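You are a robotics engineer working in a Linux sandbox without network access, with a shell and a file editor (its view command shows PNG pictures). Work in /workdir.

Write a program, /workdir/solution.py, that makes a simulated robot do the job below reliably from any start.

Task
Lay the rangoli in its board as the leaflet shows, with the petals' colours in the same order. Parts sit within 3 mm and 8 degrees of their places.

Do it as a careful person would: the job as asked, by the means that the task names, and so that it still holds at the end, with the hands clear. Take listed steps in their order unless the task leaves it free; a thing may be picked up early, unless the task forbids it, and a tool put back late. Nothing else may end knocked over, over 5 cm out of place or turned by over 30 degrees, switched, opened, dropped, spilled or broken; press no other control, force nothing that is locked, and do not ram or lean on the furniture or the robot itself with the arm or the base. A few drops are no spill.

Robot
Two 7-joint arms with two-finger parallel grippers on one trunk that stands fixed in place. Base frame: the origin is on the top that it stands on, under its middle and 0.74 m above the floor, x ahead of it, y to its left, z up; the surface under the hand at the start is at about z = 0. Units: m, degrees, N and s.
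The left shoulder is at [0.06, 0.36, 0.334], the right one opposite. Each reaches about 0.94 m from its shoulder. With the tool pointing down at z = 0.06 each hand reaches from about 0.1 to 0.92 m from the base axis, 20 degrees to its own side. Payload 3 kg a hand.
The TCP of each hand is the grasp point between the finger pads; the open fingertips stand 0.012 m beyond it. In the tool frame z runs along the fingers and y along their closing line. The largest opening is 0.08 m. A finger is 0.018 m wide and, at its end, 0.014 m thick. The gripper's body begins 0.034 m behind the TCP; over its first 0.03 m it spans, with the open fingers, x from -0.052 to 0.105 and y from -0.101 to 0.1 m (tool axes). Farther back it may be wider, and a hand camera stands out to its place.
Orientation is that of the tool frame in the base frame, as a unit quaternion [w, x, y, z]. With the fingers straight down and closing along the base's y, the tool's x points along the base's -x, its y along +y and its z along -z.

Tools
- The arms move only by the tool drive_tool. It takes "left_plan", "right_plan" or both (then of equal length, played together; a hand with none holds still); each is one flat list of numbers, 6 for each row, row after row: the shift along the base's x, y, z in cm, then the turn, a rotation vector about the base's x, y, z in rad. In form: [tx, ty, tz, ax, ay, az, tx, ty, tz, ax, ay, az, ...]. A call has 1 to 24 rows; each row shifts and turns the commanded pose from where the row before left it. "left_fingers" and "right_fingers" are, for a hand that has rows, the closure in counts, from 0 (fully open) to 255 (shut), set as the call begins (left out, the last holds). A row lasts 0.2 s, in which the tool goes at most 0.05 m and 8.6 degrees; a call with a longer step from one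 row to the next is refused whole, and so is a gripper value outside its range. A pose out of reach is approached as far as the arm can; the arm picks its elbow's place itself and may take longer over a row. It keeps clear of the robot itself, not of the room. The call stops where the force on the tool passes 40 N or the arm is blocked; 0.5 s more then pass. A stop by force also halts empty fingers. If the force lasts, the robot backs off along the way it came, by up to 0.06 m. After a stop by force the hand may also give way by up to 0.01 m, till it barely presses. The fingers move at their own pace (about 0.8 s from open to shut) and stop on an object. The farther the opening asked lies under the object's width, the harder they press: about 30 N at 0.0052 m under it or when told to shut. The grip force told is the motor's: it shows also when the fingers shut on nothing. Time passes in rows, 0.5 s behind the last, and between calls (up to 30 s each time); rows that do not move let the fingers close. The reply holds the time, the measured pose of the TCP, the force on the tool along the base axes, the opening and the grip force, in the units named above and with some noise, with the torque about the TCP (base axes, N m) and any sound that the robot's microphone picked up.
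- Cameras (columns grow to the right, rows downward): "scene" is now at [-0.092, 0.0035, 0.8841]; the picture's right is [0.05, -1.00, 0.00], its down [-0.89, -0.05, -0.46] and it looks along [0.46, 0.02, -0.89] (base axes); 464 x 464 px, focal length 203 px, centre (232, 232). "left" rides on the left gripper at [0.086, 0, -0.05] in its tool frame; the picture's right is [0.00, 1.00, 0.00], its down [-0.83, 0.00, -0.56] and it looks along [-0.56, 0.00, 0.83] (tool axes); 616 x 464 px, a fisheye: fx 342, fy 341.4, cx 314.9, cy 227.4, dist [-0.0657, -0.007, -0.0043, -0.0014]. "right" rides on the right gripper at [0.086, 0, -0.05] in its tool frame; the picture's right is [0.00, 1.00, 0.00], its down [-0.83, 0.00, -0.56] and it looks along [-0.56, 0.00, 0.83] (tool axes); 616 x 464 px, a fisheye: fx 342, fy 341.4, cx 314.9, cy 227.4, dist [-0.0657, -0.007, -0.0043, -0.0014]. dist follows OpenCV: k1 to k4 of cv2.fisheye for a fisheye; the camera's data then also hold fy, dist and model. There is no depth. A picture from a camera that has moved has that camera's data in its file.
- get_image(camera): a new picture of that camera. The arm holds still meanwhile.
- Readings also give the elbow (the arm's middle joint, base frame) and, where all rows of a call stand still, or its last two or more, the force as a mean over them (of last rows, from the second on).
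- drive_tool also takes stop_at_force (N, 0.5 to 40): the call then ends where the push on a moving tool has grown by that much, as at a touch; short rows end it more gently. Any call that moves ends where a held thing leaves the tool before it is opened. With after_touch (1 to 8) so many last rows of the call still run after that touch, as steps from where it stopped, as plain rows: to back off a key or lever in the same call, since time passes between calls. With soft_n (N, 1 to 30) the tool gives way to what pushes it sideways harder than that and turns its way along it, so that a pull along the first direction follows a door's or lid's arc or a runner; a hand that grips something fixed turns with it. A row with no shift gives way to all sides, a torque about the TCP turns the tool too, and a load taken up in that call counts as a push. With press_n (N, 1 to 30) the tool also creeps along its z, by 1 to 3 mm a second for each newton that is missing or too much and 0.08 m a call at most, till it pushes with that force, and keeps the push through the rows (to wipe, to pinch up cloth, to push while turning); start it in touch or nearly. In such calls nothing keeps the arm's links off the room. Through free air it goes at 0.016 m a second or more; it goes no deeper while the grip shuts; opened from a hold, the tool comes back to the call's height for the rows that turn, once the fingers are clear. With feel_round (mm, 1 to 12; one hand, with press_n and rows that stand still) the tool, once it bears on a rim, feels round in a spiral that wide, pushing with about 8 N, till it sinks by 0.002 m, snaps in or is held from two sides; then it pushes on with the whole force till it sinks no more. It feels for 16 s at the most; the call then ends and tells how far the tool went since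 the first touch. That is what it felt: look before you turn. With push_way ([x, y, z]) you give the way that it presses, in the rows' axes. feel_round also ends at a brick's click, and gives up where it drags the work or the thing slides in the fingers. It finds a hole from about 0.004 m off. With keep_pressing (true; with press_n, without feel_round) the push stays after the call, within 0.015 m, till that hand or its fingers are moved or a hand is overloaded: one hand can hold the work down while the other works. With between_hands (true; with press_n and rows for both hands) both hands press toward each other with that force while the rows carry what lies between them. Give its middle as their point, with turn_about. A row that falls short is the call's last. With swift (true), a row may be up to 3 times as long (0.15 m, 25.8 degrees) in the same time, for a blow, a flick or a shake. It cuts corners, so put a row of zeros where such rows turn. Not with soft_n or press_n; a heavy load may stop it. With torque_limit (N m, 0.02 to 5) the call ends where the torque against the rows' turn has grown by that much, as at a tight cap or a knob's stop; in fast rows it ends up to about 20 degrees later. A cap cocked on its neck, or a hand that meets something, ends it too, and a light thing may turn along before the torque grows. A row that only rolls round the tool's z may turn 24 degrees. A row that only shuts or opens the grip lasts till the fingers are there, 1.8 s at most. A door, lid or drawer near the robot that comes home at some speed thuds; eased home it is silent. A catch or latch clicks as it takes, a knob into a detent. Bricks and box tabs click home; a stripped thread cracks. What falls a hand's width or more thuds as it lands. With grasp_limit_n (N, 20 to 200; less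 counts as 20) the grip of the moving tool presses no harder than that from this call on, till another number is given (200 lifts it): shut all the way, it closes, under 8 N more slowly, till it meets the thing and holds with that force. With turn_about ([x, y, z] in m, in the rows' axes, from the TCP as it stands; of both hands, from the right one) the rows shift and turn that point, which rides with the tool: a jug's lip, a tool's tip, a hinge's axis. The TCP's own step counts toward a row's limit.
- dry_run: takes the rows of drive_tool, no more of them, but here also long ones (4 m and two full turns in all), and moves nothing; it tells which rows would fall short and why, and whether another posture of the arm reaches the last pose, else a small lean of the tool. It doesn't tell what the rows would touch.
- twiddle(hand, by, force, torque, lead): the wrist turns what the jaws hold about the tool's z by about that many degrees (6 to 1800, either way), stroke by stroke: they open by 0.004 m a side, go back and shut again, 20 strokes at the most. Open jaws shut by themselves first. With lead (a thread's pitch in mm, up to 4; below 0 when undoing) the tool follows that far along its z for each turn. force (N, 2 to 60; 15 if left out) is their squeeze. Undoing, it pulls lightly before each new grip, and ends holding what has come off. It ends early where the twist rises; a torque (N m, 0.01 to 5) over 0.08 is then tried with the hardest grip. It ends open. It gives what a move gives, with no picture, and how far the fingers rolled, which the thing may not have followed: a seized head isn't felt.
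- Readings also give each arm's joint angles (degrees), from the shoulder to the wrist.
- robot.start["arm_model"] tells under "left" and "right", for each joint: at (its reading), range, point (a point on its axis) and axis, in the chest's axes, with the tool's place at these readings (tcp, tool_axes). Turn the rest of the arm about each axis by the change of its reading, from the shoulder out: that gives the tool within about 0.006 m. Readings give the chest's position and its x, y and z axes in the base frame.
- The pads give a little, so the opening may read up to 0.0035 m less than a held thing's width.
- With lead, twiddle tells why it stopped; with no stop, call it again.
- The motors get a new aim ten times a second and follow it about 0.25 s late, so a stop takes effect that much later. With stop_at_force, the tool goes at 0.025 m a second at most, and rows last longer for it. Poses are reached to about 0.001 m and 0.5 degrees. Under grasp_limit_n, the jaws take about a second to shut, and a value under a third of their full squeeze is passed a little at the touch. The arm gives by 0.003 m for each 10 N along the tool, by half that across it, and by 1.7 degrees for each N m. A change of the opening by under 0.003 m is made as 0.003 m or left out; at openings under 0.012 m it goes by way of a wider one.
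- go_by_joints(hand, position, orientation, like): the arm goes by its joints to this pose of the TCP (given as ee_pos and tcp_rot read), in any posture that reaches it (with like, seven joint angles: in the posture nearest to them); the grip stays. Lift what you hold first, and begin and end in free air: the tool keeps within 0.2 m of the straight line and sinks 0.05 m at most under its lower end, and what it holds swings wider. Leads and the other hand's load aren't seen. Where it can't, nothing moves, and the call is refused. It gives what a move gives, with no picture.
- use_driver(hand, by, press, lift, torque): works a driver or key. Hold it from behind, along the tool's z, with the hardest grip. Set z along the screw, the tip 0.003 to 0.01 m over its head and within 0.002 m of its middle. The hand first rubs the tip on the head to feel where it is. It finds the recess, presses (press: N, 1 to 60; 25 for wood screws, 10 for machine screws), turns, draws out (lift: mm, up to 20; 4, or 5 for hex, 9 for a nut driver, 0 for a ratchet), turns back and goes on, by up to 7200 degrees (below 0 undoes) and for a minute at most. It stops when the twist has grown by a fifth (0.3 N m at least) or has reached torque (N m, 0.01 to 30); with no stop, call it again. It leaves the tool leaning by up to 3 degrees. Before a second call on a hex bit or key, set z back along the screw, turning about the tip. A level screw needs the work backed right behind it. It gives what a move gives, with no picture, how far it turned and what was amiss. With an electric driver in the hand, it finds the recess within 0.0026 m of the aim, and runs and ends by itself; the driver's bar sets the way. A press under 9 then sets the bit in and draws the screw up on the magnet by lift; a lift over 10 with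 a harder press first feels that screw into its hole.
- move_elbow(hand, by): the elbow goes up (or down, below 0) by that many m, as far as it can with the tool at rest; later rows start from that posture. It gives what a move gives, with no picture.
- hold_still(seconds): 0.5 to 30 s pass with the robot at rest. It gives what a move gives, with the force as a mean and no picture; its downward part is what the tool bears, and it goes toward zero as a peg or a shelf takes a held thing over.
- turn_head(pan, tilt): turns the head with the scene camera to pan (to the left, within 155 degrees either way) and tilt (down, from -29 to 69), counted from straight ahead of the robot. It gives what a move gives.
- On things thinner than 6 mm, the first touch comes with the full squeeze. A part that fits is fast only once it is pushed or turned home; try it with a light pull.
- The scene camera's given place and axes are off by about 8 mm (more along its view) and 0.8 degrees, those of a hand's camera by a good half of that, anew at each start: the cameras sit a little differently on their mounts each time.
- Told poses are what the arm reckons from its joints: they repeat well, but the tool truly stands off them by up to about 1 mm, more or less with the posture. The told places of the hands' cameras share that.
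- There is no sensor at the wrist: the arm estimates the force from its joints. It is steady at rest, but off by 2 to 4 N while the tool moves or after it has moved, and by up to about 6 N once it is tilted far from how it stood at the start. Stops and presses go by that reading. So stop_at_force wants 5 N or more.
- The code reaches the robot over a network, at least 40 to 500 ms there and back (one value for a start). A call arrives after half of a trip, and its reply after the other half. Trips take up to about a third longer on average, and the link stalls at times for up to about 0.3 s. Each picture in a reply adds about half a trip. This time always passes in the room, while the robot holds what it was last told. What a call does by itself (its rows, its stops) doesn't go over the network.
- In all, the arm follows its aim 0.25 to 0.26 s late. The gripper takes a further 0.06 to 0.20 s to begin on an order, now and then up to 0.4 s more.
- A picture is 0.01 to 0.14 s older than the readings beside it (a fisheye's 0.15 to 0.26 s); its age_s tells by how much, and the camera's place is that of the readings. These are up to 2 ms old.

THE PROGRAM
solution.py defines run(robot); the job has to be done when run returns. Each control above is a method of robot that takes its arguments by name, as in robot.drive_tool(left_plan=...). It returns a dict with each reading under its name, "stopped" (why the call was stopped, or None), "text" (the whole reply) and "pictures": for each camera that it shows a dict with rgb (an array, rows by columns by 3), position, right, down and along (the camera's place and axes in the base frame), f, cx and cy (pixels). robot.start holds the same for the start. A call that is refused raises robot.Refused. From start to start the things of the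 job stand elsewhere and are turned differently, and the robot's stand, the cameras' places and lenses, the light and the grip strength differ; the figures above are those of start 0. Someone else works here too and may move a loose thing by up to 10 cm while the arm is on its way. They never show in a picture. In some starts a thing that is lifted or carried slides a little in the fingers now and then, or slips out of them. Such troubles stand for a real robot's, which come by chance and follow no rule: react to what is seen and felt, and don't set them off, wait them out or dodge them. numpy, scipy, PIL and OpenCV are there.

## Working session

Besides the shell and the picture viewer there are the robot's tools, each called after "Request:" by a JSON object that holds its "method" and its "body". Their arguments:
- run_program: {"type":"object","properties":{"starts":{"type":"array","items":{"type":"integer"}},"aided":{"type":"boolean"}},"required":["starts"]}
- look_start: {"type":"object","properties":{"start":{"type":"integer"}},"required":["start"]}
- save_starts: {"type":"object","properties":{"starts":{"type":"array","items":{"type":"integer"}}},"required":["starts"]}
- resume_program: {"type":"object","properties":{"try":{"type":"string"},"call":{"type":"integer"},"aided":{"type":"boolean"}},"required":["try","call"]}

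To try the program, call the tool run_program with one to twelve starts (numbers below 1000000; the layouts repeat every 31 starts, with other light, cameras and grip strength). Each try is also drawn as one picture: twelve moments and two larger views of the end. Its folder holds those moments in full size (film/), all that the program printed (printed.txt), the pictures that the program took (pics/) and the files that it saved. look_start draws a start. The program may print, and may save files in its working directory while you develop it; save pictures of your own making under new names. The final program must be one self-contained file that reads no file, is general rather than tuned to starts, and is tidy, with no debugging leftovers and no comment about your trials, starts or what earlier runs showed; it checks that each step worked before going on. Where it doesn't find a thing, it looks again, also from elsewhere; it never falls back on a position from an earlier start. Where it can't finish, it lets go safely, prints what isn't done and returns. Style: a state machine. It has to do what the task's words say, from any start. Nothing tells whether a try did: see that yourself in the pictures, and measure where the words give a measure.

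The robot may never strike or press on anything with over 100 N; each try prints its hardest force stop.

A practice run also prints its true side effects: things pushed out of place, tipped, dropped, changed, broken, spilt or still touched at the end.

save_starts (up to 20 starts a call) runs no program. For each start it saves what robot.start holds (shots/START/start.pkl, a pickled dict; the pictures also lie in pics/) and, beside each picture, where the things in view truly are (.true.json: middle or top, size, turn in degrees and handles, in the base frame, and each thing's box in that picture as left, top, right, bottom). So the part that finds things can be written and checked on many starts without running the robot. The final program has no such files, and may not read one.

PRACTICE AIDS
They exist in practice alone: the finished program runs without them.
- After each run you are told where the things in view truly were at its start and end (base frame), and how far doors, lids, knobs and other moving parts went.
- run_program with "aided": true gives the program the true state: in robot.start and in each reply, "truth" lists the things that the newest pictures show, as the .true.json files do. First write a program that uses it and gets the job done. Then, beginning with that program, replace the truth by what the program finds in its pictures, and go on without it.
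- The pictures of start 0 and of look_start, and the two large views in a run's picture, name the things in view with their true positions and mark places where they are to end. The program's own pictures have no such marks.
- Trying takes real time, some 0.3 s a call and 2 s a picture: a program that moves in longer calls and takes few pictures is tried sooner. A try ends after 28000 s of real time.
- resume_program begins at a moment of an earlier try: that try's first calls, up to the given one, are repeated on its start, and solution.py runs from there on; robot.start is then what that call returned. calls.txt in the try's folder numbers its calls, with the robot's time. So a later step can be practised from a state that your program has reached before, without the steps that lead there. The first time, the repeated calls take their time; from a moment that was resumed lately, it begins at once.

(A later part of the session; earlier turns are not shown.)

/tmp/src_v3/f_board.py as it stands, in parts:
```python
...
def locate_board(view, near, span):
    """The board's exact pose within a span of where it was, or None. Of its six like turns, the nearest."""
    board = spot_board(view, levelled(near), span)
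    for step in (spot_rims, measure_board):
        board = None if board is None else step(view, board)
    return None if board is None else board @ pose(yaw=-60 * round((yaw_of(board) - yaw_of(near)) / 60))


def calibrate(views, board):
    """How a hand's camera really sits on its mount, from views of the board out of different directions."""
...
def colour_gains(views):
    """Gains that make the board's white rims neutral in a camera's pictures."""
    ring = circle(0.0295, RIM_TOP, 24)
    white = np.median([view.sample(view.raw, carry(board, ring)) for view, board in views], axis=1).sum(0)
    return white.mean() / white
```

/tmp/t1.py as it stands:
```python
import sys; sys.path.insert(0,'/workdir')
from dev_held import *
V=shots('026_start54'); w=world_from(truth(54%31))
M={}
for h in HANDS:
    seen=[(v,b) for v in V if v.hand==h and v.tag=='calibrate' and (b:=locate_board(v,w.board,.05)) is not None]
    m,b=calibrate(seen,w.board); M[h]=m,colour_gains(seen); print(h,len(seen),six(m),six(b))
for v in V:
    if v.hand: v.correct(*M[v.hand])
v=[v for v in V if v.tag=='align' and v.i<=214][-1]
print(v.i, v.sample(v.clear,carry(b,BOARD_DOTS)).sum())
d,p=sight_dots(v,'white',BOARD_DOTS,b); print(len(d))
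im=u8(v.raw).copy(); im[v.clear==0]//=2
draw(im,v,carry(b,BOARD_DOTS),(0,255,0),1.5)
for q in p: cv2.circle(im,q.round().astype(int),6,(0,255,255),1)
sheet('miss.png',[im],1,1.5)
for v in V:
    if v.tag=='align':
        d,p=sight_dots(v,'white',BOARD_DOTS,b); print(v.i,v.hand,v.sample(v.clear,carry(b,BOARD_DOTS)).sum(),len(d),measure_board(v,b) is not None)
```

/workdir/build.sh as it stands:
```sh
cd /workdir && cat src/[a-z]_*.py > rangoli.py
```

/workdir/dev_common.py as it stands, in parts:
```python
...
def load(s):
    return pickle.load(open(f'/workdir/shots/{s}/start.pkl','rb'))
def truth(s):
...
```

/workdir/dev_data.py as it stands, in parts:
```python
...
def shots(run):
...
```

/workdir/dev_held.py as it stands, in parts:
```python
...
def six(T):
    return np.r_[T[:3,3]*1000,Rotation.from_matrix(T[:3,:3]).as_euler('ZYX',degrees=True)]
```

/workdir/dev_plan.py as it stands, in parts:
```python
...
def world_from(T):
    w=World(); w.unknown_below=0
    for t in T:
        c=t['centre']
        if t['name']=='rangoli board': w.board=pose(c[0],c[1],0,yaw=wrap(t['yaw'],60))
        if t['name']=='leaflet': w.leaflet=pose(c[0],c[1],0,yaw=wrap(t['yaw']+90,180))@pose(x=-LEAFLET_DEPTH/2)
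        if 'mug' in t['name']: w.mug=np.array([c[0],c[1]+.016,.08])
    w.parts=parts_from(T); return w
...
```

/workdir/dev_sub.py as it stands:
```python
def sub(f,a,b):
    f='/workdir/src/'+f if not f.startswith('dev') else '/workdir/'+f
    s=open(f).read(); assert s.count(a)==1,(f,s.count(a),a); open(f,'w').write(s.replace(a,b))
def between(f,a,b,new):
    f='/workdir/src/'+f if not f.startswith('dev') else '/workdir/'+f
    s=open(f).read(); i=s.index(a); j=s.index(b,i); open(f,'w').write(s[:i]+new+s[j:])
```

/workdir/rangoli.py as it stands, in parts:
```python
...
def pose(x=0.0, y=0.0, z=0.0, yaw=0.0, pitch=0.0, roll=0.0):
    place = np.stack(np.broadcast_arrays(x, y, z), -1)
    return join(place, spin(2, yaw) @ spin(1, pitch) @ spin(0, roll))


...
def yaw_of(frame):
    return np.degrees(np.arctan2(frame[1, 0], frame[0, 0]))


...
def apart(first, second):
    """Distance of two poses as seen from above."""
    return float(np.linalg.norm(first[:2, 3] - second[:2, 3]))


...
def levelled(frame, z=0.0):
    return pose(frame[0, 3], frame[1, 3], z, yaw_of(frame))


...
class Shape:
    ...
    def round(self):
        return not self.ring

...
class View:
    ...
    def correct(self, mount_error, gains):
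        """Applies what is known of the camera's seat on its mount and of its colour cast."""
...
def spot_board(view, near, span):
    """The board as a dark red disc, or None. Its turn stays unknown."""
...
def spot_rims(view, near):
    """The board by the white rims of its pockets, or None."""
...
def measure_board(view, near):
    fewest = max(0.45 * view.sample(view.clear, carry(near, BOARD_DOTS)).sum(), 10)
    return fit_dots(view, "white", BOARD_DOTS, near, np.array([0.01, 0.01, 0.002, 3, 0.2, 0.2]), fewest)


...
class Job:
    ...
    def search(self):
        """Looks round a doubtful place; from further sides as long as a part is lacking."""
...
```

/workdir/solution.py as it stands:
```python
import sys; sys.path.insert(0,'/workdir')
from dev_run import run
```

View /workdir/pics/miss.png

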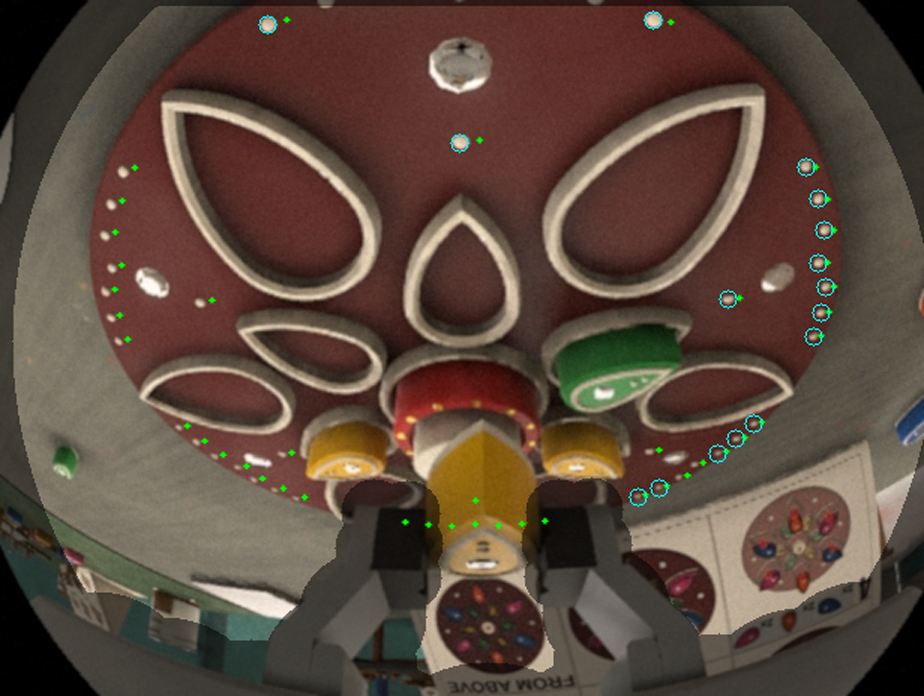

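```bash
cd /workdir && cat >> /tmp/t1.py <<'EOF'
v=[v for v in V if v.i==214][0]
r=spot_rims(v,b); print('rims',None if r is None else six(r)); m=measure_board(v,r); print('dots',None if m is None else six(m))
s=spot_board(v,b,.12); print('disc',None if s is None else six(s))
L=pickle.load(open('runs/026_start54/log.pkl','rb'))
for i in range(208,217):
    n,kw,r=L[i]
    if isinstance(r,dict): print(i,n,r.get('clock'),r.get('right_ee_pos'),r.get('right_joint angles'),kw.get('position'),[(p['position'],p.get('age_s')) for p in r.get('pictures',{}).values()])
    else: print(i,n,r)
for v in V:
    if v.tag in('align','calibrate','check'):
        m=measure_board(v,b)
        if m is not None: print(v.i,v.tag,v.hand,six(np.linalg.inv(w.board)@m).round(1), six(np.linalg.inv(v.tool)@v.told)[:3].round(1))
EOF
OMP_NUM_THREADS=1 python /tmp/t1.py | tail -n +20; python - <<'EOF'
import re,glob,numpy as np
for run in('017','018','022','023','026'):
    A=[]
    for f in glob.glob(f'/workdir/runs/{run}_*/out.txt'):
        for l in open(f):
            m=re.search(r'seen-true \[(.*?)\]',l)
            if m: A.append([float(x) for x in m.group(1).split()][:2])
    A=np.linalg.norm(A,axis=1); print(run,len(A),np.percentile(A,[50,90,99]).round(2))
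EOF
```

```text
rims [ 319.43  -247.505    1.528   28.83     0.       0.   ]
dots [ 320.732 -247.876    0.538   28.677    0.169   -0.148]
disc None
208 drive_tool 427.5 [0.4718, -0.4615, 0.0208] [-26.5, 25.9, 11.8, 155.4, 5.2, -15.3, -19.0] None []
209 drive_tool 429.6 [0.4717, -0.4613, 0.0208] [-26.5, 25.9, 11.8, 155.4, 5.2, -15.3, -19.0] None []
210 drive_tool 431.5 [0.472, -0.4631, 0.0706] [-30.0, 14.9, 15.1, 158.6, 4.1, -7.6, -17.4] None []
211 go_by_joints ('refused', 'it found no way there; nothing moved')
212 go_by_joints 434.8 [0.4509, -0.3458, 0.095] [26.0, 11.7, -4.6, 158.3, 70.3, -13.5, -33.0] [0.45103182752863263, -0.34514263721834143, 0.09482063982568797] []
213 go_by_joints 437.5 [0.2766, -0.2154, 0.0999] [76.0, 8.3, -17.7, 157.1, 139.4, -19.2, -51.3] [0.2763538064723979, -0.21529691428729703, 0.09999999999999998] []
214 get_image None None None None [(array([ 0.194, -0.165,  0.127]), 0.185)]
215 go_by_joints ('refused', 'it found no way there; nothing moved')
216 go_by_joints ('refused', 'it found no way there; nothing moved')
11 calibrate left [ 0.  -0.5 -0.1  0.3  0.  -0. ] [ 85.8  -0.5 -51. ]
13 calibrate left [ 0.1 -0.7 -0.3  0.3 -0.1 -0. ] [ 86.6  -0.5 -50.9]
15 calibrate left [-0.1 -0.6 -0.   0.3 -0.  -0. ] [ 87.    0.4 -50.8]
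17 calibrate left [-0.1 -0.5  0.1  0.3  0.  -0. ] [ 86.9   0.5 -50.7]
22 calibrate right [ 0.4  1.8 -0.5 -0.2 -0.1  0.1] [ 86.1   0.3 -51. ]
24 calibrate right [ 0.6  0.6 -0.3 -0.2 -0.1  0. ] [ 85.4  -0.7 -51.3]
26 calibrate right [ 0.9  1.  -0.2 -0.2 -0.1  0.1] [ 86.6   0.3 -50.6]
28 calibrate right [ 0.7  1.6 -0.3 -0.2 -0.1  0.1] [ 86.5   0.4 -50.7]
102 align right [-0.   0.2 -0.1 -0.2 -0.1  0. ] [ 85.9   0.1 -50.9]
108 check right [-0.1  0.3 -0.1 -0.2 -0.1  0.1] [ 85.9  -0.4 -50.4]
124 check right [-0.8  1.4 -0.2 -0.2 -0.   0.1] [ 86.3  -0.3 -51. ]
135 align left [-0.1 -0.9  0.   0.3 -0.1 -0. ] [ 86.5  -0.1 -50.5]
141 check left [ 0.  -0.6  0.   0.3 -0.1 -0. ] [ 86.6  -0.1 -50.7]
152 align right [-0.6  0.2  0.3 -0.3 -0.   0.1] [ 86.4   0.1 -50.9]
158 check right [-0.4 -0.1  0.2 -0.2 -0.   0. ] [ 86.2   0.3 -50.9]
166 align right [ 0.3 -0.3  0.3 -0.3 -0.1 -0. ] [ 86.8  -0.4 -51. ]
172 check right [ 0.3 -0.2  0.2 -0.3 -0.1 -0. ] [ 86.4   0.2 -51. ]
180 align right [-0.9  0.9  0.  -0.2 -0.   0.1] [ 86.5   0.5 -51.1]
186 check right [-0.7  0.6 -0.2 -0.2 -0.1  0.1] [ 86.   -0.1 -51. ]
198 align right [-2.2  1.1  0.5 -0.2  0.1  0.1] [ 86.4  -0.1 -50.8]
204 check right [-2.2  1.   0.5 -0.2  0.2  0.1] [ 86.3   0.6 -51.3]
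238 align left [ 0.4 -0.5  0.2  0.3  0.  -0. ] [ 86.3   0.8 -50.6]
244 check left [ 0.3 -0.3  0.2  0.3  0.  -0.1] [ 86.4   0.5 -50.8]
262 check right [-2.1 -0.2 -0.5 -0.3 -0.   0. ] [ 85.8  -0.2 -50.8]
273 align left [-0.2 -0.7  0.1  0.3 -0.1 -0.1] [ 86.5  -0.6 -51.1]
279 check left [-0.4 -0.5  0.   0.3 -0.1 -0.1] [ 85.9  -0.4 -50.9]
291 align left [ 0.1 -1.1 -0.2  0.3 -0.1 -0.1] [ 86.4   1.2 -50.5]
297 check left [-0.  -0.8 -0.1  0.3 -0.  -0.1] [ 86.6   0.1 -50.6]
305 align left [-0.5 -0.7 -0.3  0.3 -0.1 -0.1] [ 86.3  -0.7 -50.8]
311 check left [-0.5 -0.8 -0.5  0.3 -0.1 -0.1] [ 86.3  -0.1 -51.4]
319 align left [-0.2 -0.2 -0.2  0.3 -0.  -0.1] [ 85.3  -0.5 -50.7]
325 check left [-0.1 -0.4  0.1  0.3 -0.  -0.1] [ 85.9  -0.2 -50.2]
339 align left [-0.3 -0.4  0.   0.3 -0.  -0.1] [ 86.2  -0.7 -50.9]
345 check left [-0.3 -0.5  0.   0.3 -0.1 -0.1] [ 86.3  -0.2 -50.3]
360 align left [-0.1 -0.6 -0.2  0.3 -0.1 -0. ] [ 86.5  -0.2 -50.5]
366 check left [-0.4 -0.6  0.   0.3 -0.1 -0. ] [ 86.2  -0.1 -50.8]
379 check left [-0.2 -1.1 -0.8  0.4 -0.  -0. ] [ 86.2  -0.  -50.4]
387 align left [-0.4 -0.5  0.3  0.3 -0.  -0. ] [ 86.6   0.2 -51. ]
393 check left [-0.3 -0.6  0.1  0.3 -0.  -0. ] [ 86.5   0.1 -50.4]
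017 182 [0.78 1.51 2.28]Traceback (most recent call last):
  File "<stdin>", line 8, in <module>
    return sqrt(add.reduce(s, axis=axis, keepdims=keepdims))
                ~~~~~~~~~~^^^^^^^^^^^^^^^^^^^^^^^^^^^^^^^^^
numpy.exceptions.AxisError: axis 1 is out of bounds for array of dimension 1
```

```bash
cd /workdir && python - <<'EOF'
from dev_sub import *
between('f_board.py','''    board = spot_board(view, levelled(near), span)
''','''def calibrate(''','''    for board in (spot_board(view, levelled(near), span), levelled(near)):
        for step in (spot_rims, measure_board):
            board = None if board is None else step(view, board)
        if board is not None:
            return board @ pose(yaw=-60 * round((yaw_of(board) - yaw_of(near)) / 60))
    return None


''')
import re,glob,numpy as np
for run in('016','017','021','022','023','024','026'):
    A=[];Y=[]
    for f in glob.glob(f'/workdir/runs/{run}_*/out.txt'):
        for l in open(f):
            m=re.search(r'seen-true \[(.*?)\](.*)',l)
            if m:
                A.append([float(x) for x in m.group(1).split()][:2])
                if m.group(2).strip(): Y.append(abs(float(m.group(2))))
    if A: A=np.linalg.norm(A,axis=1); print(run,len(A),np.percentile(A,[50,90,99]).round(2),np.percentile(Y,[50,90,99]).round(2))
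EOF
sh build.sh; OMP_NUM_THREADS=1 python - <<'EOF'
from dev_held import *
V=shots('026_start54'); w=world_from(truth(54%31))
seen=[(v,b) for v in V if v.hand=='right' and v.tag=='calibrate' and (b:=locate_board(v,w.board,.05)) is not None]
m,b=calibrate(seen,w.board); v=[v for v in V if v.i==214][0].correct(m,colour_gains(seen)); print(six(locate_board(v,b,.12)))
# wrong starting guesses must not give a false board
bad=0;n=0
for v in V:
    if v.hand=='right' and v.tag in('align','check','calibrate'):
        v.correct(m,colour_gains(seen))
        for dx,dy in((.03,0),(0,.05),(-.06,.03),(.08,.06),(.2,0)):
            r=locate_board(v,pose(dx,dy)@b,.12); n+=1
            if r is not None and apart(r,b)>.006: bad+=1; print(v.i,dx,dy,six(r))
print(bad,n)
EOF
```

```text
016 220 [0.85 1.51 2.15] [0.3 0.7 1. ]
017 182 [0.78 1.51 2.28] [0.3  0.7  1.05]
021 65 [0.92 1.7  2.02] [0.3  0.6  1.04]
023 107 [ 0.78  4.38 12.2 ] [0.4  0.8  1.41]
024 197 [ 1.    9.67 11.78] [ 0.4   0.9  15.65]
026 104 [0.71 1.55 3.5 ] [0.4  0.81 1.22]
[ 320.731 -247.875    0.539   28.677    0.169   -0.148]
0 90
```

```bash
cd /workdir && sh build.sh && cp rangoli.py solution.py && cp rangoli.py /tmp/v4.py && awk 'length>120' solution.py; grep -n -i -E "truth|open\(|pickle|start [0-9]|trial run|debug" solution.py; diff /tmp/v3.py solution.py
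```

```text
332,333c332,333
<         return (self.takes(part) and not part.tumbled and np.hypot(x, y) < 0.0026 and z < 0.002 and lean_of(off) < LEVEL
<                 and (self.shape.round or abs(yaw_of(off)) < 7))
---
>         seated = z < 0.002 if self.shape.round else z < 0.0014 and abs(yaw_of(off)) < 7
>         return self.takes(part) and not part.tumbled and seated and np.hypot(x, y) < 0.0026 and lean_of(off) < LEVEL
1027,1030c1027,1032
<     board = spot_board(view, levelled(near), span)
<     for step in (spot_rims, measure_board):
<         board = None if board is None else step(view, board)
<     return None if board is None else board @ pose(yaw=-60 * round((yaw_of(board) - yaw_of(near)) / 60))
---
>     for board in (spot_board(view, levelled(near), span), levelled(near)):
>         for step in (spot_rims, measure_board):
>             board = None if board is None else step(view, board)
>         if board is not None:
>             return board @ pose(yaw=-60 * round((yaw_of(board) - yaw_of(near)) / 60))
>     return None
1786c1788
<         """Looks at the board from several sides with each hand, to learn where its camera truly sits."""
---
>         """Looks at the board from several sides and slants with each hand, to learn where its camera truly sits."""
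1791c1793,1794
<             for distance, turn in ((0.3, 180), (0.25, 90), (0.22, -20), (0.3, 45), (0.25, 135), (0.3, -60), (0.35, 90)):
---
>             for distance, turn, tilts in ((0.3, 180, STEEP), (0.25, 90, ASLANT), (0.22, -20, STEEP), (0.25, 0, ASLANT),
>                                           (0.3, 45, STEEP), (0.25, 135, ASLANT), (0.3, -60, STEEP), (0.35, 90, STEEP)):
1793c1796
<                 if len(views) < 3 and self.visit(world.board[:3, 3], distance, yaws, hands=[hand]):
---
>                 if len(views) < 4 and self.visit(world.board[:3, 3], distance, yaws, tilts, [hand]):
2004a2008,2009
>         elif part.shape is SMALL:
>             goal = goal @ pose(x=-0.0005)               # its tip has the least room in the pocket
```

Request:
{"method": "run_program", "body": {"starts": [55,56,57,59,60,61,62,63,64,65,66,67]}}

```text
start 55: the program ran to its end; ended at 640 s after 402 calls; force stops 0; side effects: none; picture: runs/027_start55/film.png
truly, at the start (base frame, m): rangoli board middle [0.366, -0.03, 0.012], turned -86.0 degrees; small yellow petal middle [0.303, -0.39, 0.01], turned 171.0 degrees; small green petal middle [0.295, -0.274, 0.01], turned -66.0 degrees; small yellow petal middle [0.457, -0.39, 0.01], turned -20.0 degrees; small yellow petal middle [0.292, -0.452, 0.01], turned -51.0 degrees; small green petal middle [0.392, -0.341, 0.01], turned 116.0 degrees; large pink petal middle [0.436, 0.317, 0.01], turned 100.0 degrees; large orange petal middle [0.392, 0.182, 0.01], turned -151.0 degrees; large blue petal middle [0.225, 0.404, 0.01], turned -145.0 degrees; large pink petal middle [0.274, 0.203, 0.01], turned 0.0 degrees; large orange petal middle [0.065, 0.105, 0.01], turned -144.0 degrees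; large blue petal middle [0.255, 0.283, 0.01], turned 70.0 degrees; lamp dish middle [0.195, -0.318, 0.01], turned -109.0 degrees; tea light middle [0.441, -0.51, 0.017], turned 69.0 degrees; leaflet middle [0.653, -0.134, 0.133], turned -88.0 degrees; notebook middle [0.66, -0.59, 0.007], turned -107.0 degrees
truly, at the end (base frame, m): rangoli board middle [0.366, -0.03, 0.012], turned -86.0 degrees; small yellow petal middle [0.37, -0.089, 0.027], turned -87.0 degrees; small green petal middle [0.419, -0.056, 0.027], turned -26.0 degrees; small yellow petal middle [0.415, 0.004, 0.027], turned 34.0 degrees; small green petal middle [0.362, 0.029, 0.027], turned 93.0 degrees; small yellow petal middle [0.313, -0.004, 0.027], turned 153.0 degrees; small green petal middle [0.317, -0.063, 0.027], turned -146.0 degrees; large pink petal middle [0.308, 0.058, 0.027], turned 124.0 degrees; large orange petal middle [0.472, -0.023, 0.027], turned 3.0 degrees; large blue petal middle [0.319, -0.124, 0.027], turned -116.0 degrees; large pink petal middle [0.425, -0.118, 0.027], turned -56.0 degrees; large orange petal middle [0.261, -0.037, 0.027], turned -176.0 degrees; large blue petal middle [0.413, 0.065, 0.027], turned 64.0 degrees; lamp dish middle [0.366, -0.03, 0.027], turned -147.0 degrees; tea light middle [0.366, -0.031, 0.048], turned 133.0 degrees; blue mould cover middle [0.285, -1.07, 0.011], turned -90.0 degrees
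The leaflet's petals, anticlockwise: green, yellow, green, yellow, green, yellow, orange, blue, pink, orange, blue, pink
To be laid: red lamp dish, white tea light, green small petal, green small petal, green small petal, yellow small petal, yellow small petal, orange large petal, orange large petal, pink large petal, yellow small petal, blue large petal, pink large petal, blue large petal
The red lamp dish has to be taken in another way
The red lamp dish has to be taken in another way
The red lamp dish has been set aside for a better grip
Laid: the red lamp dish in the middle
Laid: the white tea light in the middle
Laid: the yellow small petal at 60 degrees
Laid: the green small petal at 0 degrees
Laid: the green small petal at -120 degrees
The yellow small petal is not where it was
Laid: the yellow small petal at -60 degrees
Laid: the yellow small petal at 180 degrees
Laid: the green small petal at 120 degrees
Laid: the pink large petal at -30 degrees
Laid: the orange large petal at 30 degrees
Laid: the pink large petal at 150 degrees
Laid: the blue large petal at 90 degrees
Laid: the orange large petal at -150 degrees
The blue large petal has been set aside for a better grip
Laid: the blue large petal at -90 degrees
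The rangoli is laid

start 56: the program ran to its end; ended at 649 s after 377 calls; force stops 0; side effects: none; picture: runs/027_start56/film.png
truly, at the start (base frame, m): rangoli board middle [0.329, 0.249, 0.012], turned 88.0 degrees; small yellow petal middle [0.27, -0.083, 0.01], turned 112.0 degrees; small green petal middle [0.561, -0.043, 0.01], turned 112.0 degrees; small yellow petal middle [0.197, 0.048, 0.01], turned -21.0 degrees; small green petal middle [0.462, 0.018, 0.01], turned -30.0 degrees; small yellow petal middle [0.429, -0.195, 0.01], turned -62.0 degrees; small green petal middle [0.488, -0.159, 0.01], turned -41.0 degrees; large pink petal middle [0.408, 0.482, 0.01], turned 167.0 degrees; large orange petal middle [0.289, 0.506, 0.01], turned 80.0 degrees; large blue petal middle [0.153, 0.74, 0.01], turned 93.0 degrees; large pink petal middle [0.483, 0.637, 0.01], turned 161.0 degrees; large orange petal middle [0.22, 0.487, 0.01], turned -96.0 degrees; large blue petal middle [0.264, 0.659, 0.01], turned -111.0 degrees; lamp dish middle [0.369, -0.098, 0.01], turned 37.0 degrees; tea light middle [0.177, -0.017, 0.017], turned -21.0 degrees; leaflet middle [0.633, 0.332, 0.133], turned -88.0 degrees
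truly, at the end (base frame, m): rangoli board middle [0.329, 0.249, 0.012], turned 88.0 degrees; small yellow petal middle [0.279, 0.28, 0.027], turned 148.0 degrees; small green petal middle [0.277, 0.221, 0.027], turned -152.0 degrees; small yellow petal middle [0.327, 0.189, 0.027], turned -92.0 degrees; small green petal middle [0.378, 0.217, 0.027], turned -32.0 degrees; small yellow petal middle [0.38, 0.277, 0.027], turned 28.0 degrees; small green petal middle [0.331, 0.308, 0.027], turned 88.0 degrees; large pink petal middle [0.279, 0.341, 0.027], turned 118.0 degrees; large orange petal middle [0.435, 0.245, 0.027], turned -3.0 degrees; large blue petal middle [0.385, 0.337, 0.027], turned 58.0 degrees; large pink petal middle [0.377, 0.155, 0.027], turned -62.0 degrees; large orange petal middle [0.222, 0.253, 0.027], turned 178.0 degrees; large blue petal middle [0.272, 0.158, 0.027], turned -122.0 degrees; lamp dish middle [0.329, 0.248, 0.027], turned 56.0 degrees; tea light middle [0.329, 0.248, 0.048], turned -28.0 degrees; yellow mould block middle [0.285, -0.855, 0.015], turned -90.0 degrees
The leaflet's petals, anticlockwise: green, yellow, green, yellow, green, yellow, orange, blue, pink, orange, blue, pink
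To be laid: green small petal, green small petal, green small petal, orange large petal, orange large petal, blue large petal, pink large petal, pink large petal, red lamp dish, white tea light, yellow small petal, yellow small petal, blue large petal, yellow small petal
Laid: the red lamp dish in the middle
Laid: the white tea light in the middle
Laid: the green small petal at 0 degrees
The green small petal has slipped out of the fingers
Laid: the yellow small petal at -60 degrees
The green small petal is not where it was
Laid: the green small petal at 120 degrees
Laid: the yellow small petal at 60 degrees
Laid: the yellow small petal at 180 degrees
The green small petal has been set aside for a better grip
Laid: the green small petal at -120 degrees
Laid: the pink large petal at -30 degrees
Laid: the blue large petal at 90 degrees
Laid: the orange large petal at 30 degrees
The blue large petal has been set aside for a better grip
Laid: the blue large petal at -90 degrees
The pink large petal has been set aside for a better grip
Laid: the pink large petal at 150 degrees
The orange large petal has been set aside for a better grip
The orange large petal has caught on something
Laid: the orange large petal at -150 degrees
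The rangoli is laid

start 57: the program ran to its end; ended at 517 s after 303 calls; force stops 0; side effects: none; picture: runs/027_start57/film.png
truly, at the start (base frame, m): rangoli board middle [0.375, -0.134, 0.012], turned -91.0 degrees; small yellow petal middle [0.43, -0.449, 0.01], turned -157.0 degrees; small green petal middle [0.318, -0.424, 0.01], turned 155.0 degrees; small yellow petal middle [0.506, -0.38, 0.01], turned 166.0 degrees; small yellow petal middle [0.611, -0.377, 0.01], turned -40.0 degrees; small green petal middle [0.312, -0.51, 0.01], turned 58.0 degrees; large pink petal middle [0.26, 0.382, 0.01], turned -158.0 degrees; large orange petal middle [0.418, 0.183, 0.01], turned 120.0 degrees; large blue petal middle [0.332, 0.092, 0.01], turned -10.0 degrees; large pink petal middle [0.165, 0.142, 0.01], turned 46.0 degrees; large orange petal middle [0.416, 0.289, 0.01], turned 20.0 degrees; large blue petal middle [0.267, 0.211, 0.01], turned 102.0 degrees; lamp dish middle [0.389, -0.371, 0.01], turned 81.0 degrees; tea light middle [0.478, -0.529, 0.017], turned -129.0 degrees; leaflet middle [0.652, -0.075, 0.133], turned -88.0 degrees
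truly, at the end (base frame, m): rangoli board middle [0.375, -0.134, 0.012], turned -91.0 degrees; small yellow petal middle [0.325, -0.104, 0.027], turned 149.0 degrees; small green petal middle [0.377, -0.076, 0.027], turned 89.0 degrees; small yellow petal middle [0.428, -0.106, 0.027], turned 29.0 degrees; small green petal middle [0.325, -0.163, 0.027], turned -151.0 degrees; small yellow petal middle [0.374, -0.194, 0.027], turned -91.0 degrees; small green petal middle [0.426, -0.165, 0.027], turned -31.0 degrees; large pink petal middle [0.426, -0.227, 0.027], turned -61.0 degrees; large orange petal middle [0.481, -0.137, 0.027], turned -1.0 degrees; large blue petal middle [0.321, -0.224, 0.027], turned -121.0 degrees; large pink petal middle [0.325, -0.042, 0.027], turned 119.0 degrees; large orange petal middle [0.271, -0.133, 0.027], turned 179.0 degrees; large blue petal middle [0.43, -0.045, 0.027], turned 59.0 degrees; lamp dish middle [0.376, -0.134, 0.027], turned 92.0 degrees; tea light middle [0.376, -0.135, 0.048], turned -65.0 degrees
The leaflet's petals, anticlockwise: green, yellow, green, yellow, green, yellow, orange, blue, pink, orange, blue, pink
To be laid: yellow small petal, yellow small petal, blue large petal, white tea light, green small petal, green small petal, green small petal, yellow small petal, blue large petal, pink large petal, red lamp dish, orange large petal, orange large petal, pink large petal
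Laid: the red lamp dish in the middle
Laid: the white tea light in the middle
Laid: the yellow small petal at 60 degrees
Laid: the yellow small petal at 180 degrees
Laid: the green small petal at 120 degrees
Laid: the green small petal at 0 degrees
Laid: the yellow small petal at -60 degrees
The green small petal is not where it was
Laid: the green small petal at -120 degrees
Laid: the blue large petal at 90 degrees
Laid: the pink large petal at 150 degrees
Laid: the orange large petal at 30 degrees
Laid: the blue large petal at -90 degrees
Laid: the orange large petal at -150 degrees
Laid: the pink large petal at -30 degrees
The rangoli is laid

start 59: the program ran to its end; ended at 696 s after 459 calls; force stops 0; side effects: none; picture: runs/027_start59/film.png
truly, at the start (base frame, m): rangoli board middle [0.345, -0.088, 0.012], turned -102.0 degrees; small yellow petal middle [0.29, -0.457, 0.01], turned -80.0 degrees; small green petal middle [0.094, -0.214, 0.01], turned 110.0 degrees; small yellow petal middle [0.407, -0.451, 0.01], turned 132.0 degrees; small green petal middle [0.363, -0.324, 0.01], turned -117.0 degrees; small yellow petal middle [0.218, -0.313, 0.01], turned 145.0 degrees; small green petal middle [0.414, -0.345, 0.01], turned 84.0 degrees; large pink petal middle [0.603, 0.208, 0.01], turned -5.0 degrees; large orange petal middle [0.307, 0.248, 0.01], turned 29.0 degrees; large blue petal middle [0.459, 0.15, 0.01], turned 171.0 degrees; large pink petal middle [0.437, 0.381, 0.01], turned -35.0 degrees; large orange petal middle [0.347, 0.459, 0.01], turned 166.0 degrees; large blue petal middle [0.077, 0.117, 0.01], turned 5.0 degrees; lamp dish middle [0.186, -0.469, 0.01], turned 115.0 degrees; tea light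 middle [0.485, -0.413, 0.017], turned -158.0 degrees; leaflet middle [0.653, -0.051, 0.133], turned -94.0 degrees
truly, at the end (base frame, m): rangoli board middle [0.345, -0.088, 0.012], turned -102.0 degrees; small yellow petal middle [0.401, -0.069, 0.027], turned 18.0 degrees; small green petal middle [0.288, -0.107, 0.027], turned -162.0 degrees; small yellow petal middle [0.301, -0.049, 0.027], turned 139.0 degrees; small green petal middle [0.388, -0.127, 0.027], turned -42.0 degrees; small yellow petal middle [0.332, -0.145, 0.027], turned -101.0 degrees; small green petal middle [0.356, -0.03, 0.027], turned 79.0 degrees; large pink petal middle [0.311, 0.013, 0.027], turned 109.0 degrees; large orange petal middle [0.449, -0.11, 0.027], turned -11.0 degrees; large blue petal middle [0.415, -0.009, 0.027], turned 49.0 degrees; large pink petal middle [0.378, -0.188, 0.027], turned -72.0 degrees; large orange petal middle [0.242, -0.067, 0.027], turned 169.0 degrees; large blue petal middle [0.275, -0.166, 0.027], turned -131.0 degrees; lamp dish middle [0.345, -0.087, 0.027], turned -108.0 degrees; tea light middle [0.345, -0.086, 0.048], turned -116.0 degrees; blue mould cover middle [0.285, -1.07, 0.011], turned -90.0 degrees
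The leaflet's petals, anticlockwise: green, yellow, green, yellow, green, yellow, orange, blue, pink, orange, blue, pink
To be laid: white tea light, blue large petal, red lamp dish, green small petal, yellow small petal, yellow small petal, yellow small petal, green small petal, green small petal, blue large petal, pink large petal, orange large petal, pink large petal, orange large petal
Laid: the red lamp dish in the middle
Laid: the white tea light in the middle
Laid: the green small petal at 120 degrees
Laid: the yellow small petal at 180 degrees
Laid: the green small petal at 0 degrees
Laid: the yellow small petal at 60 degrees
The yellow small petal is not where it was
The green small petal has been set aside for a better grip
Laid: the green small petal at -120 degrees
The yellow small petal has been set aside for a better grip
The yellow small petal has caught on something
The yellow small petal has slid in the fingers
The yellow small petal has been set aside for a better grip
The yellow small petal has caught on something
The yellow small petal has slid in the fingers
The yellow small petal has been set aside for a better grip
Laid: the yellow small petal at -60 degrees
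Laid: the blue large petal at 90 degrees
Laid: the orange large petal at 30 degrees
Laid: the pink large petal at -30 degrees
Laid: the orange large petal at -150 degrees
The blue large petal has been set aside for a better grip
Laid: the blue large petal at -90 degrees
The pink large petal has to be taken in another way
The pink large petal has been set aside for a better grip
Laid: the pink large petal at 150 degrees
The rangoli is laid

start 60: the program ran to its end; ended at 748 s after 373 calls; force stops 0; side effects: none; picture: runs/027_start60/film.png
truly, at the start (base frame, m): rangoli board middle [0.324, -0.1, 0.012], turned 9.0 degrees; small yellow petal middle [0.411, -0.324, 0.01], turned 35.0 degrees; small green petal middle [0.261, -0.325, 0.01], turned 175.0 degrees; small yellow petal middle [0.56, -0.32, 0.01], turned 42.0 degrees; small green petal middle [0.331, -0.478, 0.01], turned 17.0 degrees; small yellow petal middle [0.103, -0.216, 0.01], turned 65.0 degrees; small green petal middle [0.393, -0.578, 0.01], turned -162.0 degrees; large pink petal middle [0.348, 0.317, 0.01], turned -114.0 degrees; large orange petal middle [0.223, 0.131, 0.01], turned -40.0 degrees; large blue petal middle [0.223, 0.331, 0.01], turned 157.0 degrees; large pink petal middle [0.368, 0.194, 0.01], turned -91.0 degrees; large orange petal middle [0.484, 0.141, 0.01], turned -22.0 degrees; large blue petal middle [0.525, 0.272, 0.01], turned -21.0 degrees; lamp dish middle [0.543, -0.393, 0.01], turned 178.0 degrees; tea light middle [0.477, -0.404, 0.017], turned -99.0 degrees; leaflet middle [0.679, -0.06, 0.133], turned -92.0 degrees
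truly, at the end (base frame, m): rangoli board middle [0.324, -0.1, 0.012], turned 9.0 degrees; small yellow petal middle [0.303, -0.156, 0.027], turned -112.0 degrees; small green petal middle [0.266, -0.109, 0.027], turned -172.0 degrees; small yellow petal middle [0.382, -0.09, 0.027], turned 9.0 degrees; small green petal middle [0.345, -0.045, 0.027], turned 69.0 degrees; small yellow petal middle [0.287, -0.054, 0.027], turned 129.0 degrees; small green petal middle [0.36, -0.147, 0.027], turned -51.0 degrees; large pink petal middle [0.308, 0.003, 0.027], turned 98.0 degrees; large orange petal middle [0.226, -0.062, 0.027], turned 159.0 degrees; large blue petal middle [0.242, -0.166, 0.027], turned -142.0 degrees; large pink petal middle [0.34, -0.204, 0.027], turned -81.0 degrees; large orange petal middle [0.423, -0.139, 0.027], turned -21.0 degrees; large blue petal middle [0.406, -0.035, 0.027], turned 39.0 degrees; lamp dish middle [0.324, -0.1, 0.027], turned -127.0 degrees; tea light middle [0.324, -0.1, 0.048], turned -55.0 degrees
The leaflet's petals, anticlockwise: green, yellow, green, yellow, green, yellow, orange, blue, pink, orange, blue, pink
To be laid: red lamp dish, white tea light, yellow small petal, orange large petal, green small petal, yellow small petal, yellow small petal, orange large petal, green small petal, green small petal, blue large petal, blue large petal, pink large petal, pink large petal
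The red lamp dish has slipped out of the fingers
Laid: the red lamp dish in the middle
Laid: the white tea light in the middle
Laid: the yellow small petal at 60 degrees
Laid: the green small petal at 0 degrees
Laid: the green small petal at -120 degrees
Laid: the yellow small petal at -60 degrees
The yellow small petal is not where it was
Laid: the yellow small petal at 180 degrees
The green small petal has slipped out of the fingers
The green small petal is not where it was
The green small petal has tumbled
The green small petal has been set aside for a better grip
Laid: the green small petal at 120 degrees
The orange large petal has slipped out of the fingers
Laid: the orange large petal at 30 degrees
Laid: the blue large petal at 90 degrees
Laid: the pink large petal at 150 degrees
Laid: the orange large petal at -150 degrees
Laid: the pink large petal at -30 degrees
The blue large petal has been set aside for a better grip
Laid: the blue large petal at -90 degrees
The rangoli is laid

start 61: the program ran to its end; ended at 702 s after 371 calls; force stops 0; side effects: none; picture: runs/027_start61/film.png
truly, at the start (base frame, m): rangoli board middle [0.389, -0.153, 0.012], turned -88.0 degrees; small yellow petal middle [0.494, -0.616, 0.01], turned -124.0 degrees; small green petal middle [0.529, -0.357, 0.01], turned -99.0 degrees; small yellow petal middle [0.31, -0.521, 0.01], turned 60.0 degrees; small green petal middle [0.218, -0.501, 0.01], turned 97.0 degrees; small yellow petal middle [0.484, -0.549, 0.01], turned 173.0 degrees; small green petal middle [0.453, -0.439, 0.01], turned 5.0 degrees; large pink petal middle [0.523, 0.096, 0.01], turned 172.0 degrees; large orange petal middle [0.398, 0.238, 0.01], turned -142.0 degrees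; large blue petal middle [0.128, 0.182, 0.01], turned 102.0 degrees; large pink petal middle [0.366, 0.073, 0.01], turned -41.0 degrees; large orange petal middle [0.194, 0.274, 0.01], turned -100.0 degrees; large blue petal middle [0.151, 0.03, 0.01], turned 19.0 degrees; lamp dish middle [0.573, -0.431, 0.01], turned 60.0 degrees; tea light middle [0.162, -0.231, 0.017], turned 26.0 degrees; leaflet middle [0.673, -0.151, 0.133], turned -90.0 degrees
truly, at the end (base frame, m): rangoli board middle [0.389, -0.153, 0.012], turned -88.0 degrees; small yellow petal middle [0.439, -0.122, 0.027], turned 32.0 degrees; small green petal middle [0.386, -0.095, 0.027], turned 93.0 degrees; small yellow petal middle [0.391, -0.212, 0.027], turned -87.0 degrees; small green petal middle [0.339, -0.185, 0.027], turned -148.0 degrees; small yellow petal middle [0.337, -0.126, 0.027], turned 152.0 degrees; small green petal middle [0.441, -0.18, 0.027], turned -27.0 degrees; large pink petal middle [0.332, -0.064, 0.027], turned 122.0 degrees; large orange petal middle [0.283, -0.158, 0.027], turned -177.0 degrees; large blue petal middle [0.34, -0.246, 0.027], turned -118.0 degrees; large pink petal middle [0.444, -0.242, 0.027], turned -58.0 degrees; large orange petal middle [0.495, -0.149, 0.027], turned 2.0 degrees; large blue petal middle [0.438, -0.059, 0.027], turned 62.0 degrees; lamp dish middle [0.388, -0.154, 0.027], turned 101.0 degrees; tea light middle [0.388, -0.154, 0.048], turned 60.0 degrees
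The leaflet's petals, anticlockwise: green, yellow, green, yellow, green, yellow, orange, blue, pink, orange, blue, pink
To be laid: red lamp dish, green small petal, green small petal, yellow small petal, green small petal, yellow small petal, white tea light, blue large petal, yellow small petal, blue large petal, pink large petal, pink large petal, orange large petal, orange large petal
Laid: the red lamp dish in the middle
Laid: the white tea light in the middle
Laid: the green small petal at 0 degrees
Laid: the yellow small petal at 60 degrees
Laid: the yellow small petal at 180 degrees
Laid: the yellow small petal at -60 degrees
The green small petal has been set aside for a better grip
Laid: the green small petal at 120 degrees
The green small petal has been set aside for a better grip
Laid: the green small petal at -120 degrees
Laid: the pink large petal at 150 degrees
Laid: the pink large petal at -30 degrees
Laid: the orange large petal at -150 degrees
The blue large petal is not where it was
Laid: the blue large petal at 90 degrees
The blue large petal has been set aside for a better grip
Laid: the blue large petal at -90 degrees
The orange large petal has been set aside for a better grip
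Laid: the orange large petal at 30 degrees
The rangoli is laid

start 62: the program ran to its end; ended at 570 s after 281 calls; force stops 0; side effects: none; picture: runs/027_start62/film.png
truly, at the start (base frame, m): rangoli board middle [0.365, -0.065, 0.012], turned -95.0 degrees; small yellow petal middle [0.438, -0.357, 0.01], turned -117.0 degrees; small green petal middle [0.156, -0.155, 0.01], turned -101.0 degrees; small yellow petal middle [0.432, -0.264, 0.01], turned 160.0 degrees; small green petal middle [0.337, -0.263, 0.01], turned 175.0 degrees; small yellow petal middle [0.617, -0.347, 0.01], turned -23.0 degrees; small green petal middle [0.36, -0.323, 0.01], turned 167.0 degrees; large pink petal middle [0.198, 0.229, 0.01], turned -11.0 degrees; large orange petal middle [0.602, 0.323, 0.01], turned -125.0 degrees; large blue petal middle [0.337, 0.205, 0.01], turned -101.0 degrees; large pink petal middle [0.29, 0.356, 0.01], turned 23.0 degrees; large orange petal middle [0.487, 0.345, 0.01], turned -119.0 degrees; large blue petal middle [0.465, 0.236, 0.01], turned -86.0 degrees; lamp dish middle [0.344, -0.405, 0.01], turned -164.0 degrees; tea light middle [0.511, -0.306, 0.017], turned -152.0 degrees; leaflet middle [0.659, 0.032, 0.133], turned -89.0 degrees
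truly, at the end (base frame, m): rangoli board middle [0.365, -0.065, 0.012], turned -95.0 degrees; small yellow petal middle [0.36, -0.124, 0.027], turned -95.0 degrees; small green petal middle [0.413, -0.099, 0.027], turned -35.0 degrees; small yellow petal middle [0.317, -0.031, 0.027], turned 145.0 degrees; small green petal middle [0.312, -0.091, 0.027], turned -155.0 degrees; small yellow petal middle [0.419, -0.04, 0.027], turned 25.0 degrees; small green petal middle [0.37, -0.006, 0.027], turned 85.0 degrees; large pink petal middle [0.41, -0.161, 0.027], turned -65.0 degrees; large orange petal middle [0.259, -0.057, 0.027], turned 175.0 degrees; large blue petal middle [0.425, 0.022, 0.027], turned 55.0 degrees; large pink petal middle [0.32, 0.03, 0.027], turned 115.0 degrees; large orange petal middle [0.469, -0.074, 0.027], turned -4.0 degrees; large blue petal middle [0.305, -0.151, 0.027], turned -125.0 degrees; lamp dish middle [0.365, -0.065, 0.027], turned -154.0 degrees; tea light middle [0.365, -0.066, 0.048], turned -107.0 degrees; blue mould cover middle [0.285, -1.07, 0.011], turned -90.0 degrees
The leaflet's petals, anticlockwise: green, yellow, green, yellow, green, yellow, orange, blue, pink, orange, blue, pink
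To be laid: white tea light, yellow small petal, yellow small petal, red lamp dish, green small petal, green small petal, green small petal, yellow small petal, pink large petal, orange large petal, blue large petal, orange large petal, pink large petal, blue large petal
Laid: the red lamp dish in the middle
Laid: the white tea light in the middle
Laid: the yellow small petal at 60 degrees
Laid: the yellow small petal at 180 degrees
Laid: the yellow small petal at -60 degrees
Laid: the green small petal at 0 degrees
Laid: the green small petal at -120 degrees
Laid: the green small petal at 120 degrees
Laid: the blue large petal at -90 degrees
Laid: the orange large petal at -150 degrees
Laid: the orange large petal at 30 degrees
Laid: the blue large petal at 90 degrees
Laid: the pink large petal at -30 degrees
Laid: the pink large petal at 150 degrees
The rangoli is laid

start 63: the program ran to its end; ended at 762 s after 401 calls; force stops 0; side effects: none; picture: runs/027_start63/film.png
truly, at the start (base frame, m): rangoli board middle [0.313, 0.28, 0.012], turned -174.0 degrees; small yellow petal middle [0.513, 0.235, 0.01], turned -111.0 degrees; small green petal middle [0.286, 0.081, 0.01], turned -173.0 degrees; small yellow petal middle [0.316, -0.01, 0.01], turned 130.0 degrees; small green petal middle [0.086, 0.176, 0.01], turned -81.0 degrees; small yellow petal middle [0.601, -0.047, 0.01], turned 153.0 degrees; small green petal middle [0.245, -0.188, 0.01], turned 26.0 degrees; large pink petal middle [0.481, 0.605, 0.01], turned -169.0 degrees; large orange petal middle [0.269, 0.753, 0.01], turned 150.0 degrees; large blue petal middle [0.405, 0.728, 0.01], turned 38.0 degrees; large pink petal middle [0.371, 0.582, 0.01], turned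 -123.0 degrees; large orange petal middle [0.084, 0.475, 0.01], turned -155.0 degrees; large blue petal middle [0.285, 0.576, 0.01], turned -78.0 degrees; lamp dish middle [0.387, -0.06, 0.01], turned -96.0 degrees; tea light middle [0.093, 0.037, 0.017], turned -80.0 degrees; leaflet middle [0.669, 0.25, 0.133], turned -90.0 degrees
truly, at the end (base frame, m): rangoli board middle [0.313, 0.28, 0.012], turned -174.0 degrees; small yellow petal middle [0.371, 0.285, 0.027], turned 5.0 degrees; small green petal middle [0.255, 0.274, 0.027], turned -174.0 degrees; small yellow petal middle [0.289, 0.226, 0.027], turned -115.0 degrees; small green petal middle [0.348, 0.231, 0.027], turned -54.0 degrees; small yellow petal middle [0.279, 0.328, 0.027], turned 126.0 degrees; small green petal middle [0.338, 0.334, 0.027], turned 66.0 degrees; large pink petal middle [0.323, 0.174, 0.027], turned -84.0 degrees; large orange petal middle [0.41, 0.236, 0.027], turned -25.0 degrees; large blue petal middle [0.399, 0.34, 0.027], turned 36.0 degrees; large pink petal middle [0.303, 0.385, 0.027], turned 95.0 degrees; large orange petal middle [0.217, 0.323, 0.027], turned 156.0 degrees; large blue petal middle [0.227, 0.218, 0.027], turned -144.0 degrees; lamp dish middle [0.313, 0.279, 0.027], turned -65.0 degrees; tea light middle [0.313, 0.28, 0.048], turned -86.0 degrees; yellow mould block middle [0.285, -0.855, 0.015], turned -90.0 degrees
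The leaflet's petals, anticlockwise: green, yellow, green, yellow, green, yellow, orange, blue, pink, orange, blue, pink
To be laid: green small petal, yellow small petal, red lamp dish, green small petal, green small petal, yellow small petal, white tea light, yellow small petal, orange large petal, blue large petal, blue large petal, pink large petal, pink large petal, orange large petal
Laid: the red lamp dish in the middle
The white tea light has been set aside for a better grip
Laid: the white tea light in the middle
Laid: the green small petal at -120 degrees
Laid: the yellow small petal at -60 degrees
Laid: the green small petal at 0 degrees
The green small petal is not where it was
Laid: the green small petal at 120 degrees
The yellow small petal has been set aside for a better grip
Laid: the yellow small petal at 180 degrees
The yellow small petal has been set aside for a better grip
Laid: the yellow small petal at 60 degrees
Laid: the blue large petal at 90 degrees
Laid: the orange large petal at 30 degrees
Laid: the pink large petal at -30 degrees
The pink large petal has been set aside for a better grip
Laid: the pink large petal at 150 degrees
The blue large petal has been set aside for a better grip
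Laid: the blue large petal at -90 degrees
The orange large petal has been set aside for a better grip
Laid: the orange large petal at -150 degrees
The rangoli is laid

start 64: the program ran to its end; ended at 576 s after 309 calls; force stops 0; side effects: none; picture: runs/027_start64/film.png
truly, at the start (base frame, m): rangoli board middle [0.364, -0.071, 0.012], turned -85.0 degrees; small yellow petal middle [0.589, -0.382, 0.01], turned -85.0 degrees; small green petal middle [0.337, -0.342, 0.01], turned 163.0 degrees; small yellow petal middle [0.42, -0.282, 0.01], turned 7.0 degrees; small green petal middle [0.335, -0.402, 0.01], turned 163.0 degrees; small yellow petal middle [0.245, -0.422, 0.01], turned 100.0 degrees; small green petal middle [0.5, -0.341, 0.01], turned 3.0 degrees; large pink petal middle [0.368, 0.259, 0.01], turned -156.0 degrees; large orange petal middle [0.143, 0.193, 0.01], turned -40.0 degrees; large blue petal middle [0.468, 0.182, 0.01], turned -167.0 degrees; large pink petal middle [0.446, 0.42, 0.01], turned 120.0 degrees; large orange petal middle [0.476, 0.285, 0.01], turned 59.0 degrees; large blue petal middle [0.256, 0.321, 0.01], turned 161.0 degrees; lamp dish middle [0.327, -0.481, 0.01], turned -155.0 degrees; tea light middle [0.501, -0.441, 0.017], turned 18.0 degrees; leaflet middle [0.676, -0.107, 0.133], turned -90.0 degrees
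truly, at the end (base frame, m): rangoli board middle [0.364, -0.071, 0.012], turned -85.0 degrees; small yellow petal middle [0.412, -0.037, 0.027], turned 35.0 degrees; small green petal middle [0.315, -0.105, 0.027], turned -145.0 degrees; small yellow petal middle [0.31, -0.046, 0.027], turned 155.0 degrees; small green petal middle [0.358, -0.013, 0.027], turned 95.0 degrees; small yellow petal middle [0.37, -0.13, 0.027], turned -85.0 degrees; small green petal middle [0.417, -0.095, 0.027], turned -24.0 degrees; large pink petal middle [0.303, 0.015, 0.027], turned 125.0 degrees; large orange petal middle [0.468, -0.062, 0.027], turned 5.0 degrees; large blue petal middle [0.408, 0.025, 0.027], turned 65.0 degrees; large pink petal middle [0.425, -0.157, 0.027], turned -55.0 degrees; large orange petal middle [0.258, -0.081, 0.027], turned -174.0 degrees; large blue petal middle [0.319, -0.167, 0.027], turned -115.0 degrees; lamp dish middle [0.364, -0.071, 0.027], turned -94.0 degrees; tea light middle [0.363, -0.071, 0.048], turned 69.0 degrees; blue mould cover middle [0.285, -1.07, 0.011], turned -90.0 degrees
The leaflet's petals, anticlockwise: green, yellow, green, yellow, green, yellow, orange, blue, pink, orange, blue, pink
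To be laid: white tea light, green small petal, yellow small petal, red lamp dish, green small petal, green small petal, yellow small petal, yellow small petal, orange large petal, blue large petal, orange large petal, blue large petal, pink large petal, pink large petal
Laid: the red lamp dish in the middle
Laid: the white tea light in the middle
Laid: the green small petal at 0 degrees
Laid: the yellow small petal at 60 degrees
Laid: the yellow small petal at 180 degrees
Laid: the green small petal at -120 degrees
Laid: the green small petal at 120 degrees
The yellow small petal has been set aside for a better grip
Laid: the yellow small petal at -60 degrees
Laid: the orange large petal at 30 degrees
Laid: the blue large petal at 90 degrees
Laid: the pink large petal at 150 degrees
Laid: the orange large petal at -150 degrees
Laid: the pink large petal at -30 degrees
Laid: the blue large petal at -90 degrees
The rangoli is laid

start 65: the program ran to its end; ended at 579 s after 317 calls; force stops 0; side effects: none; picture: runs/027_start65/film.png
truly, at the start (base frame, m): rangoli board middle [0.362, -0.149, 0.012], turned 90.0 degrees; small yellow petal middle [0.218, -0.356, 0.01], turned 153.0 degrees; small green petal middle [0.318, -0.593, 0.01], turned -11.0 degrees; small yellow petal middle [0.323, -0.419, 0.01], turned 167.0 degrees; small green petal middle [0.434, -0.551, 0.01], turned 127.0 degrees; small yellow petal middle [0.407, -0.457, 0.01], turned -100.0 degrees; small green petal middle [0.245, -0.488, 0.01], turned 175.0 degrees; large pink petal middle [0.528, 0.174, 0.01], turned -125.0 degrees; large orange petal middle [0.143, 0.146, 0.01], turned -80.0 degrees; large blue petal middle [0.244, 0.338, 0.01], turned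 -21.0 degrees; large pink petal middle [0.501, 0.076, 0.01], turned 127.0 degrees; large orange petal middle [0.396, 0.323, 0.01], turned 30.0 degrees; large blue petal middle [0.289, 0.062, 0.01], turned 33.0 degrees; lamp dish middle [0.472, -0.387, 0.01], turned 98.0 degrees; tea light middle [0.497, -0.514, 0.017], turned -164.0 degrees; leaflet middle [0.642, -0.193, 0.133], turned -90.0 degrees
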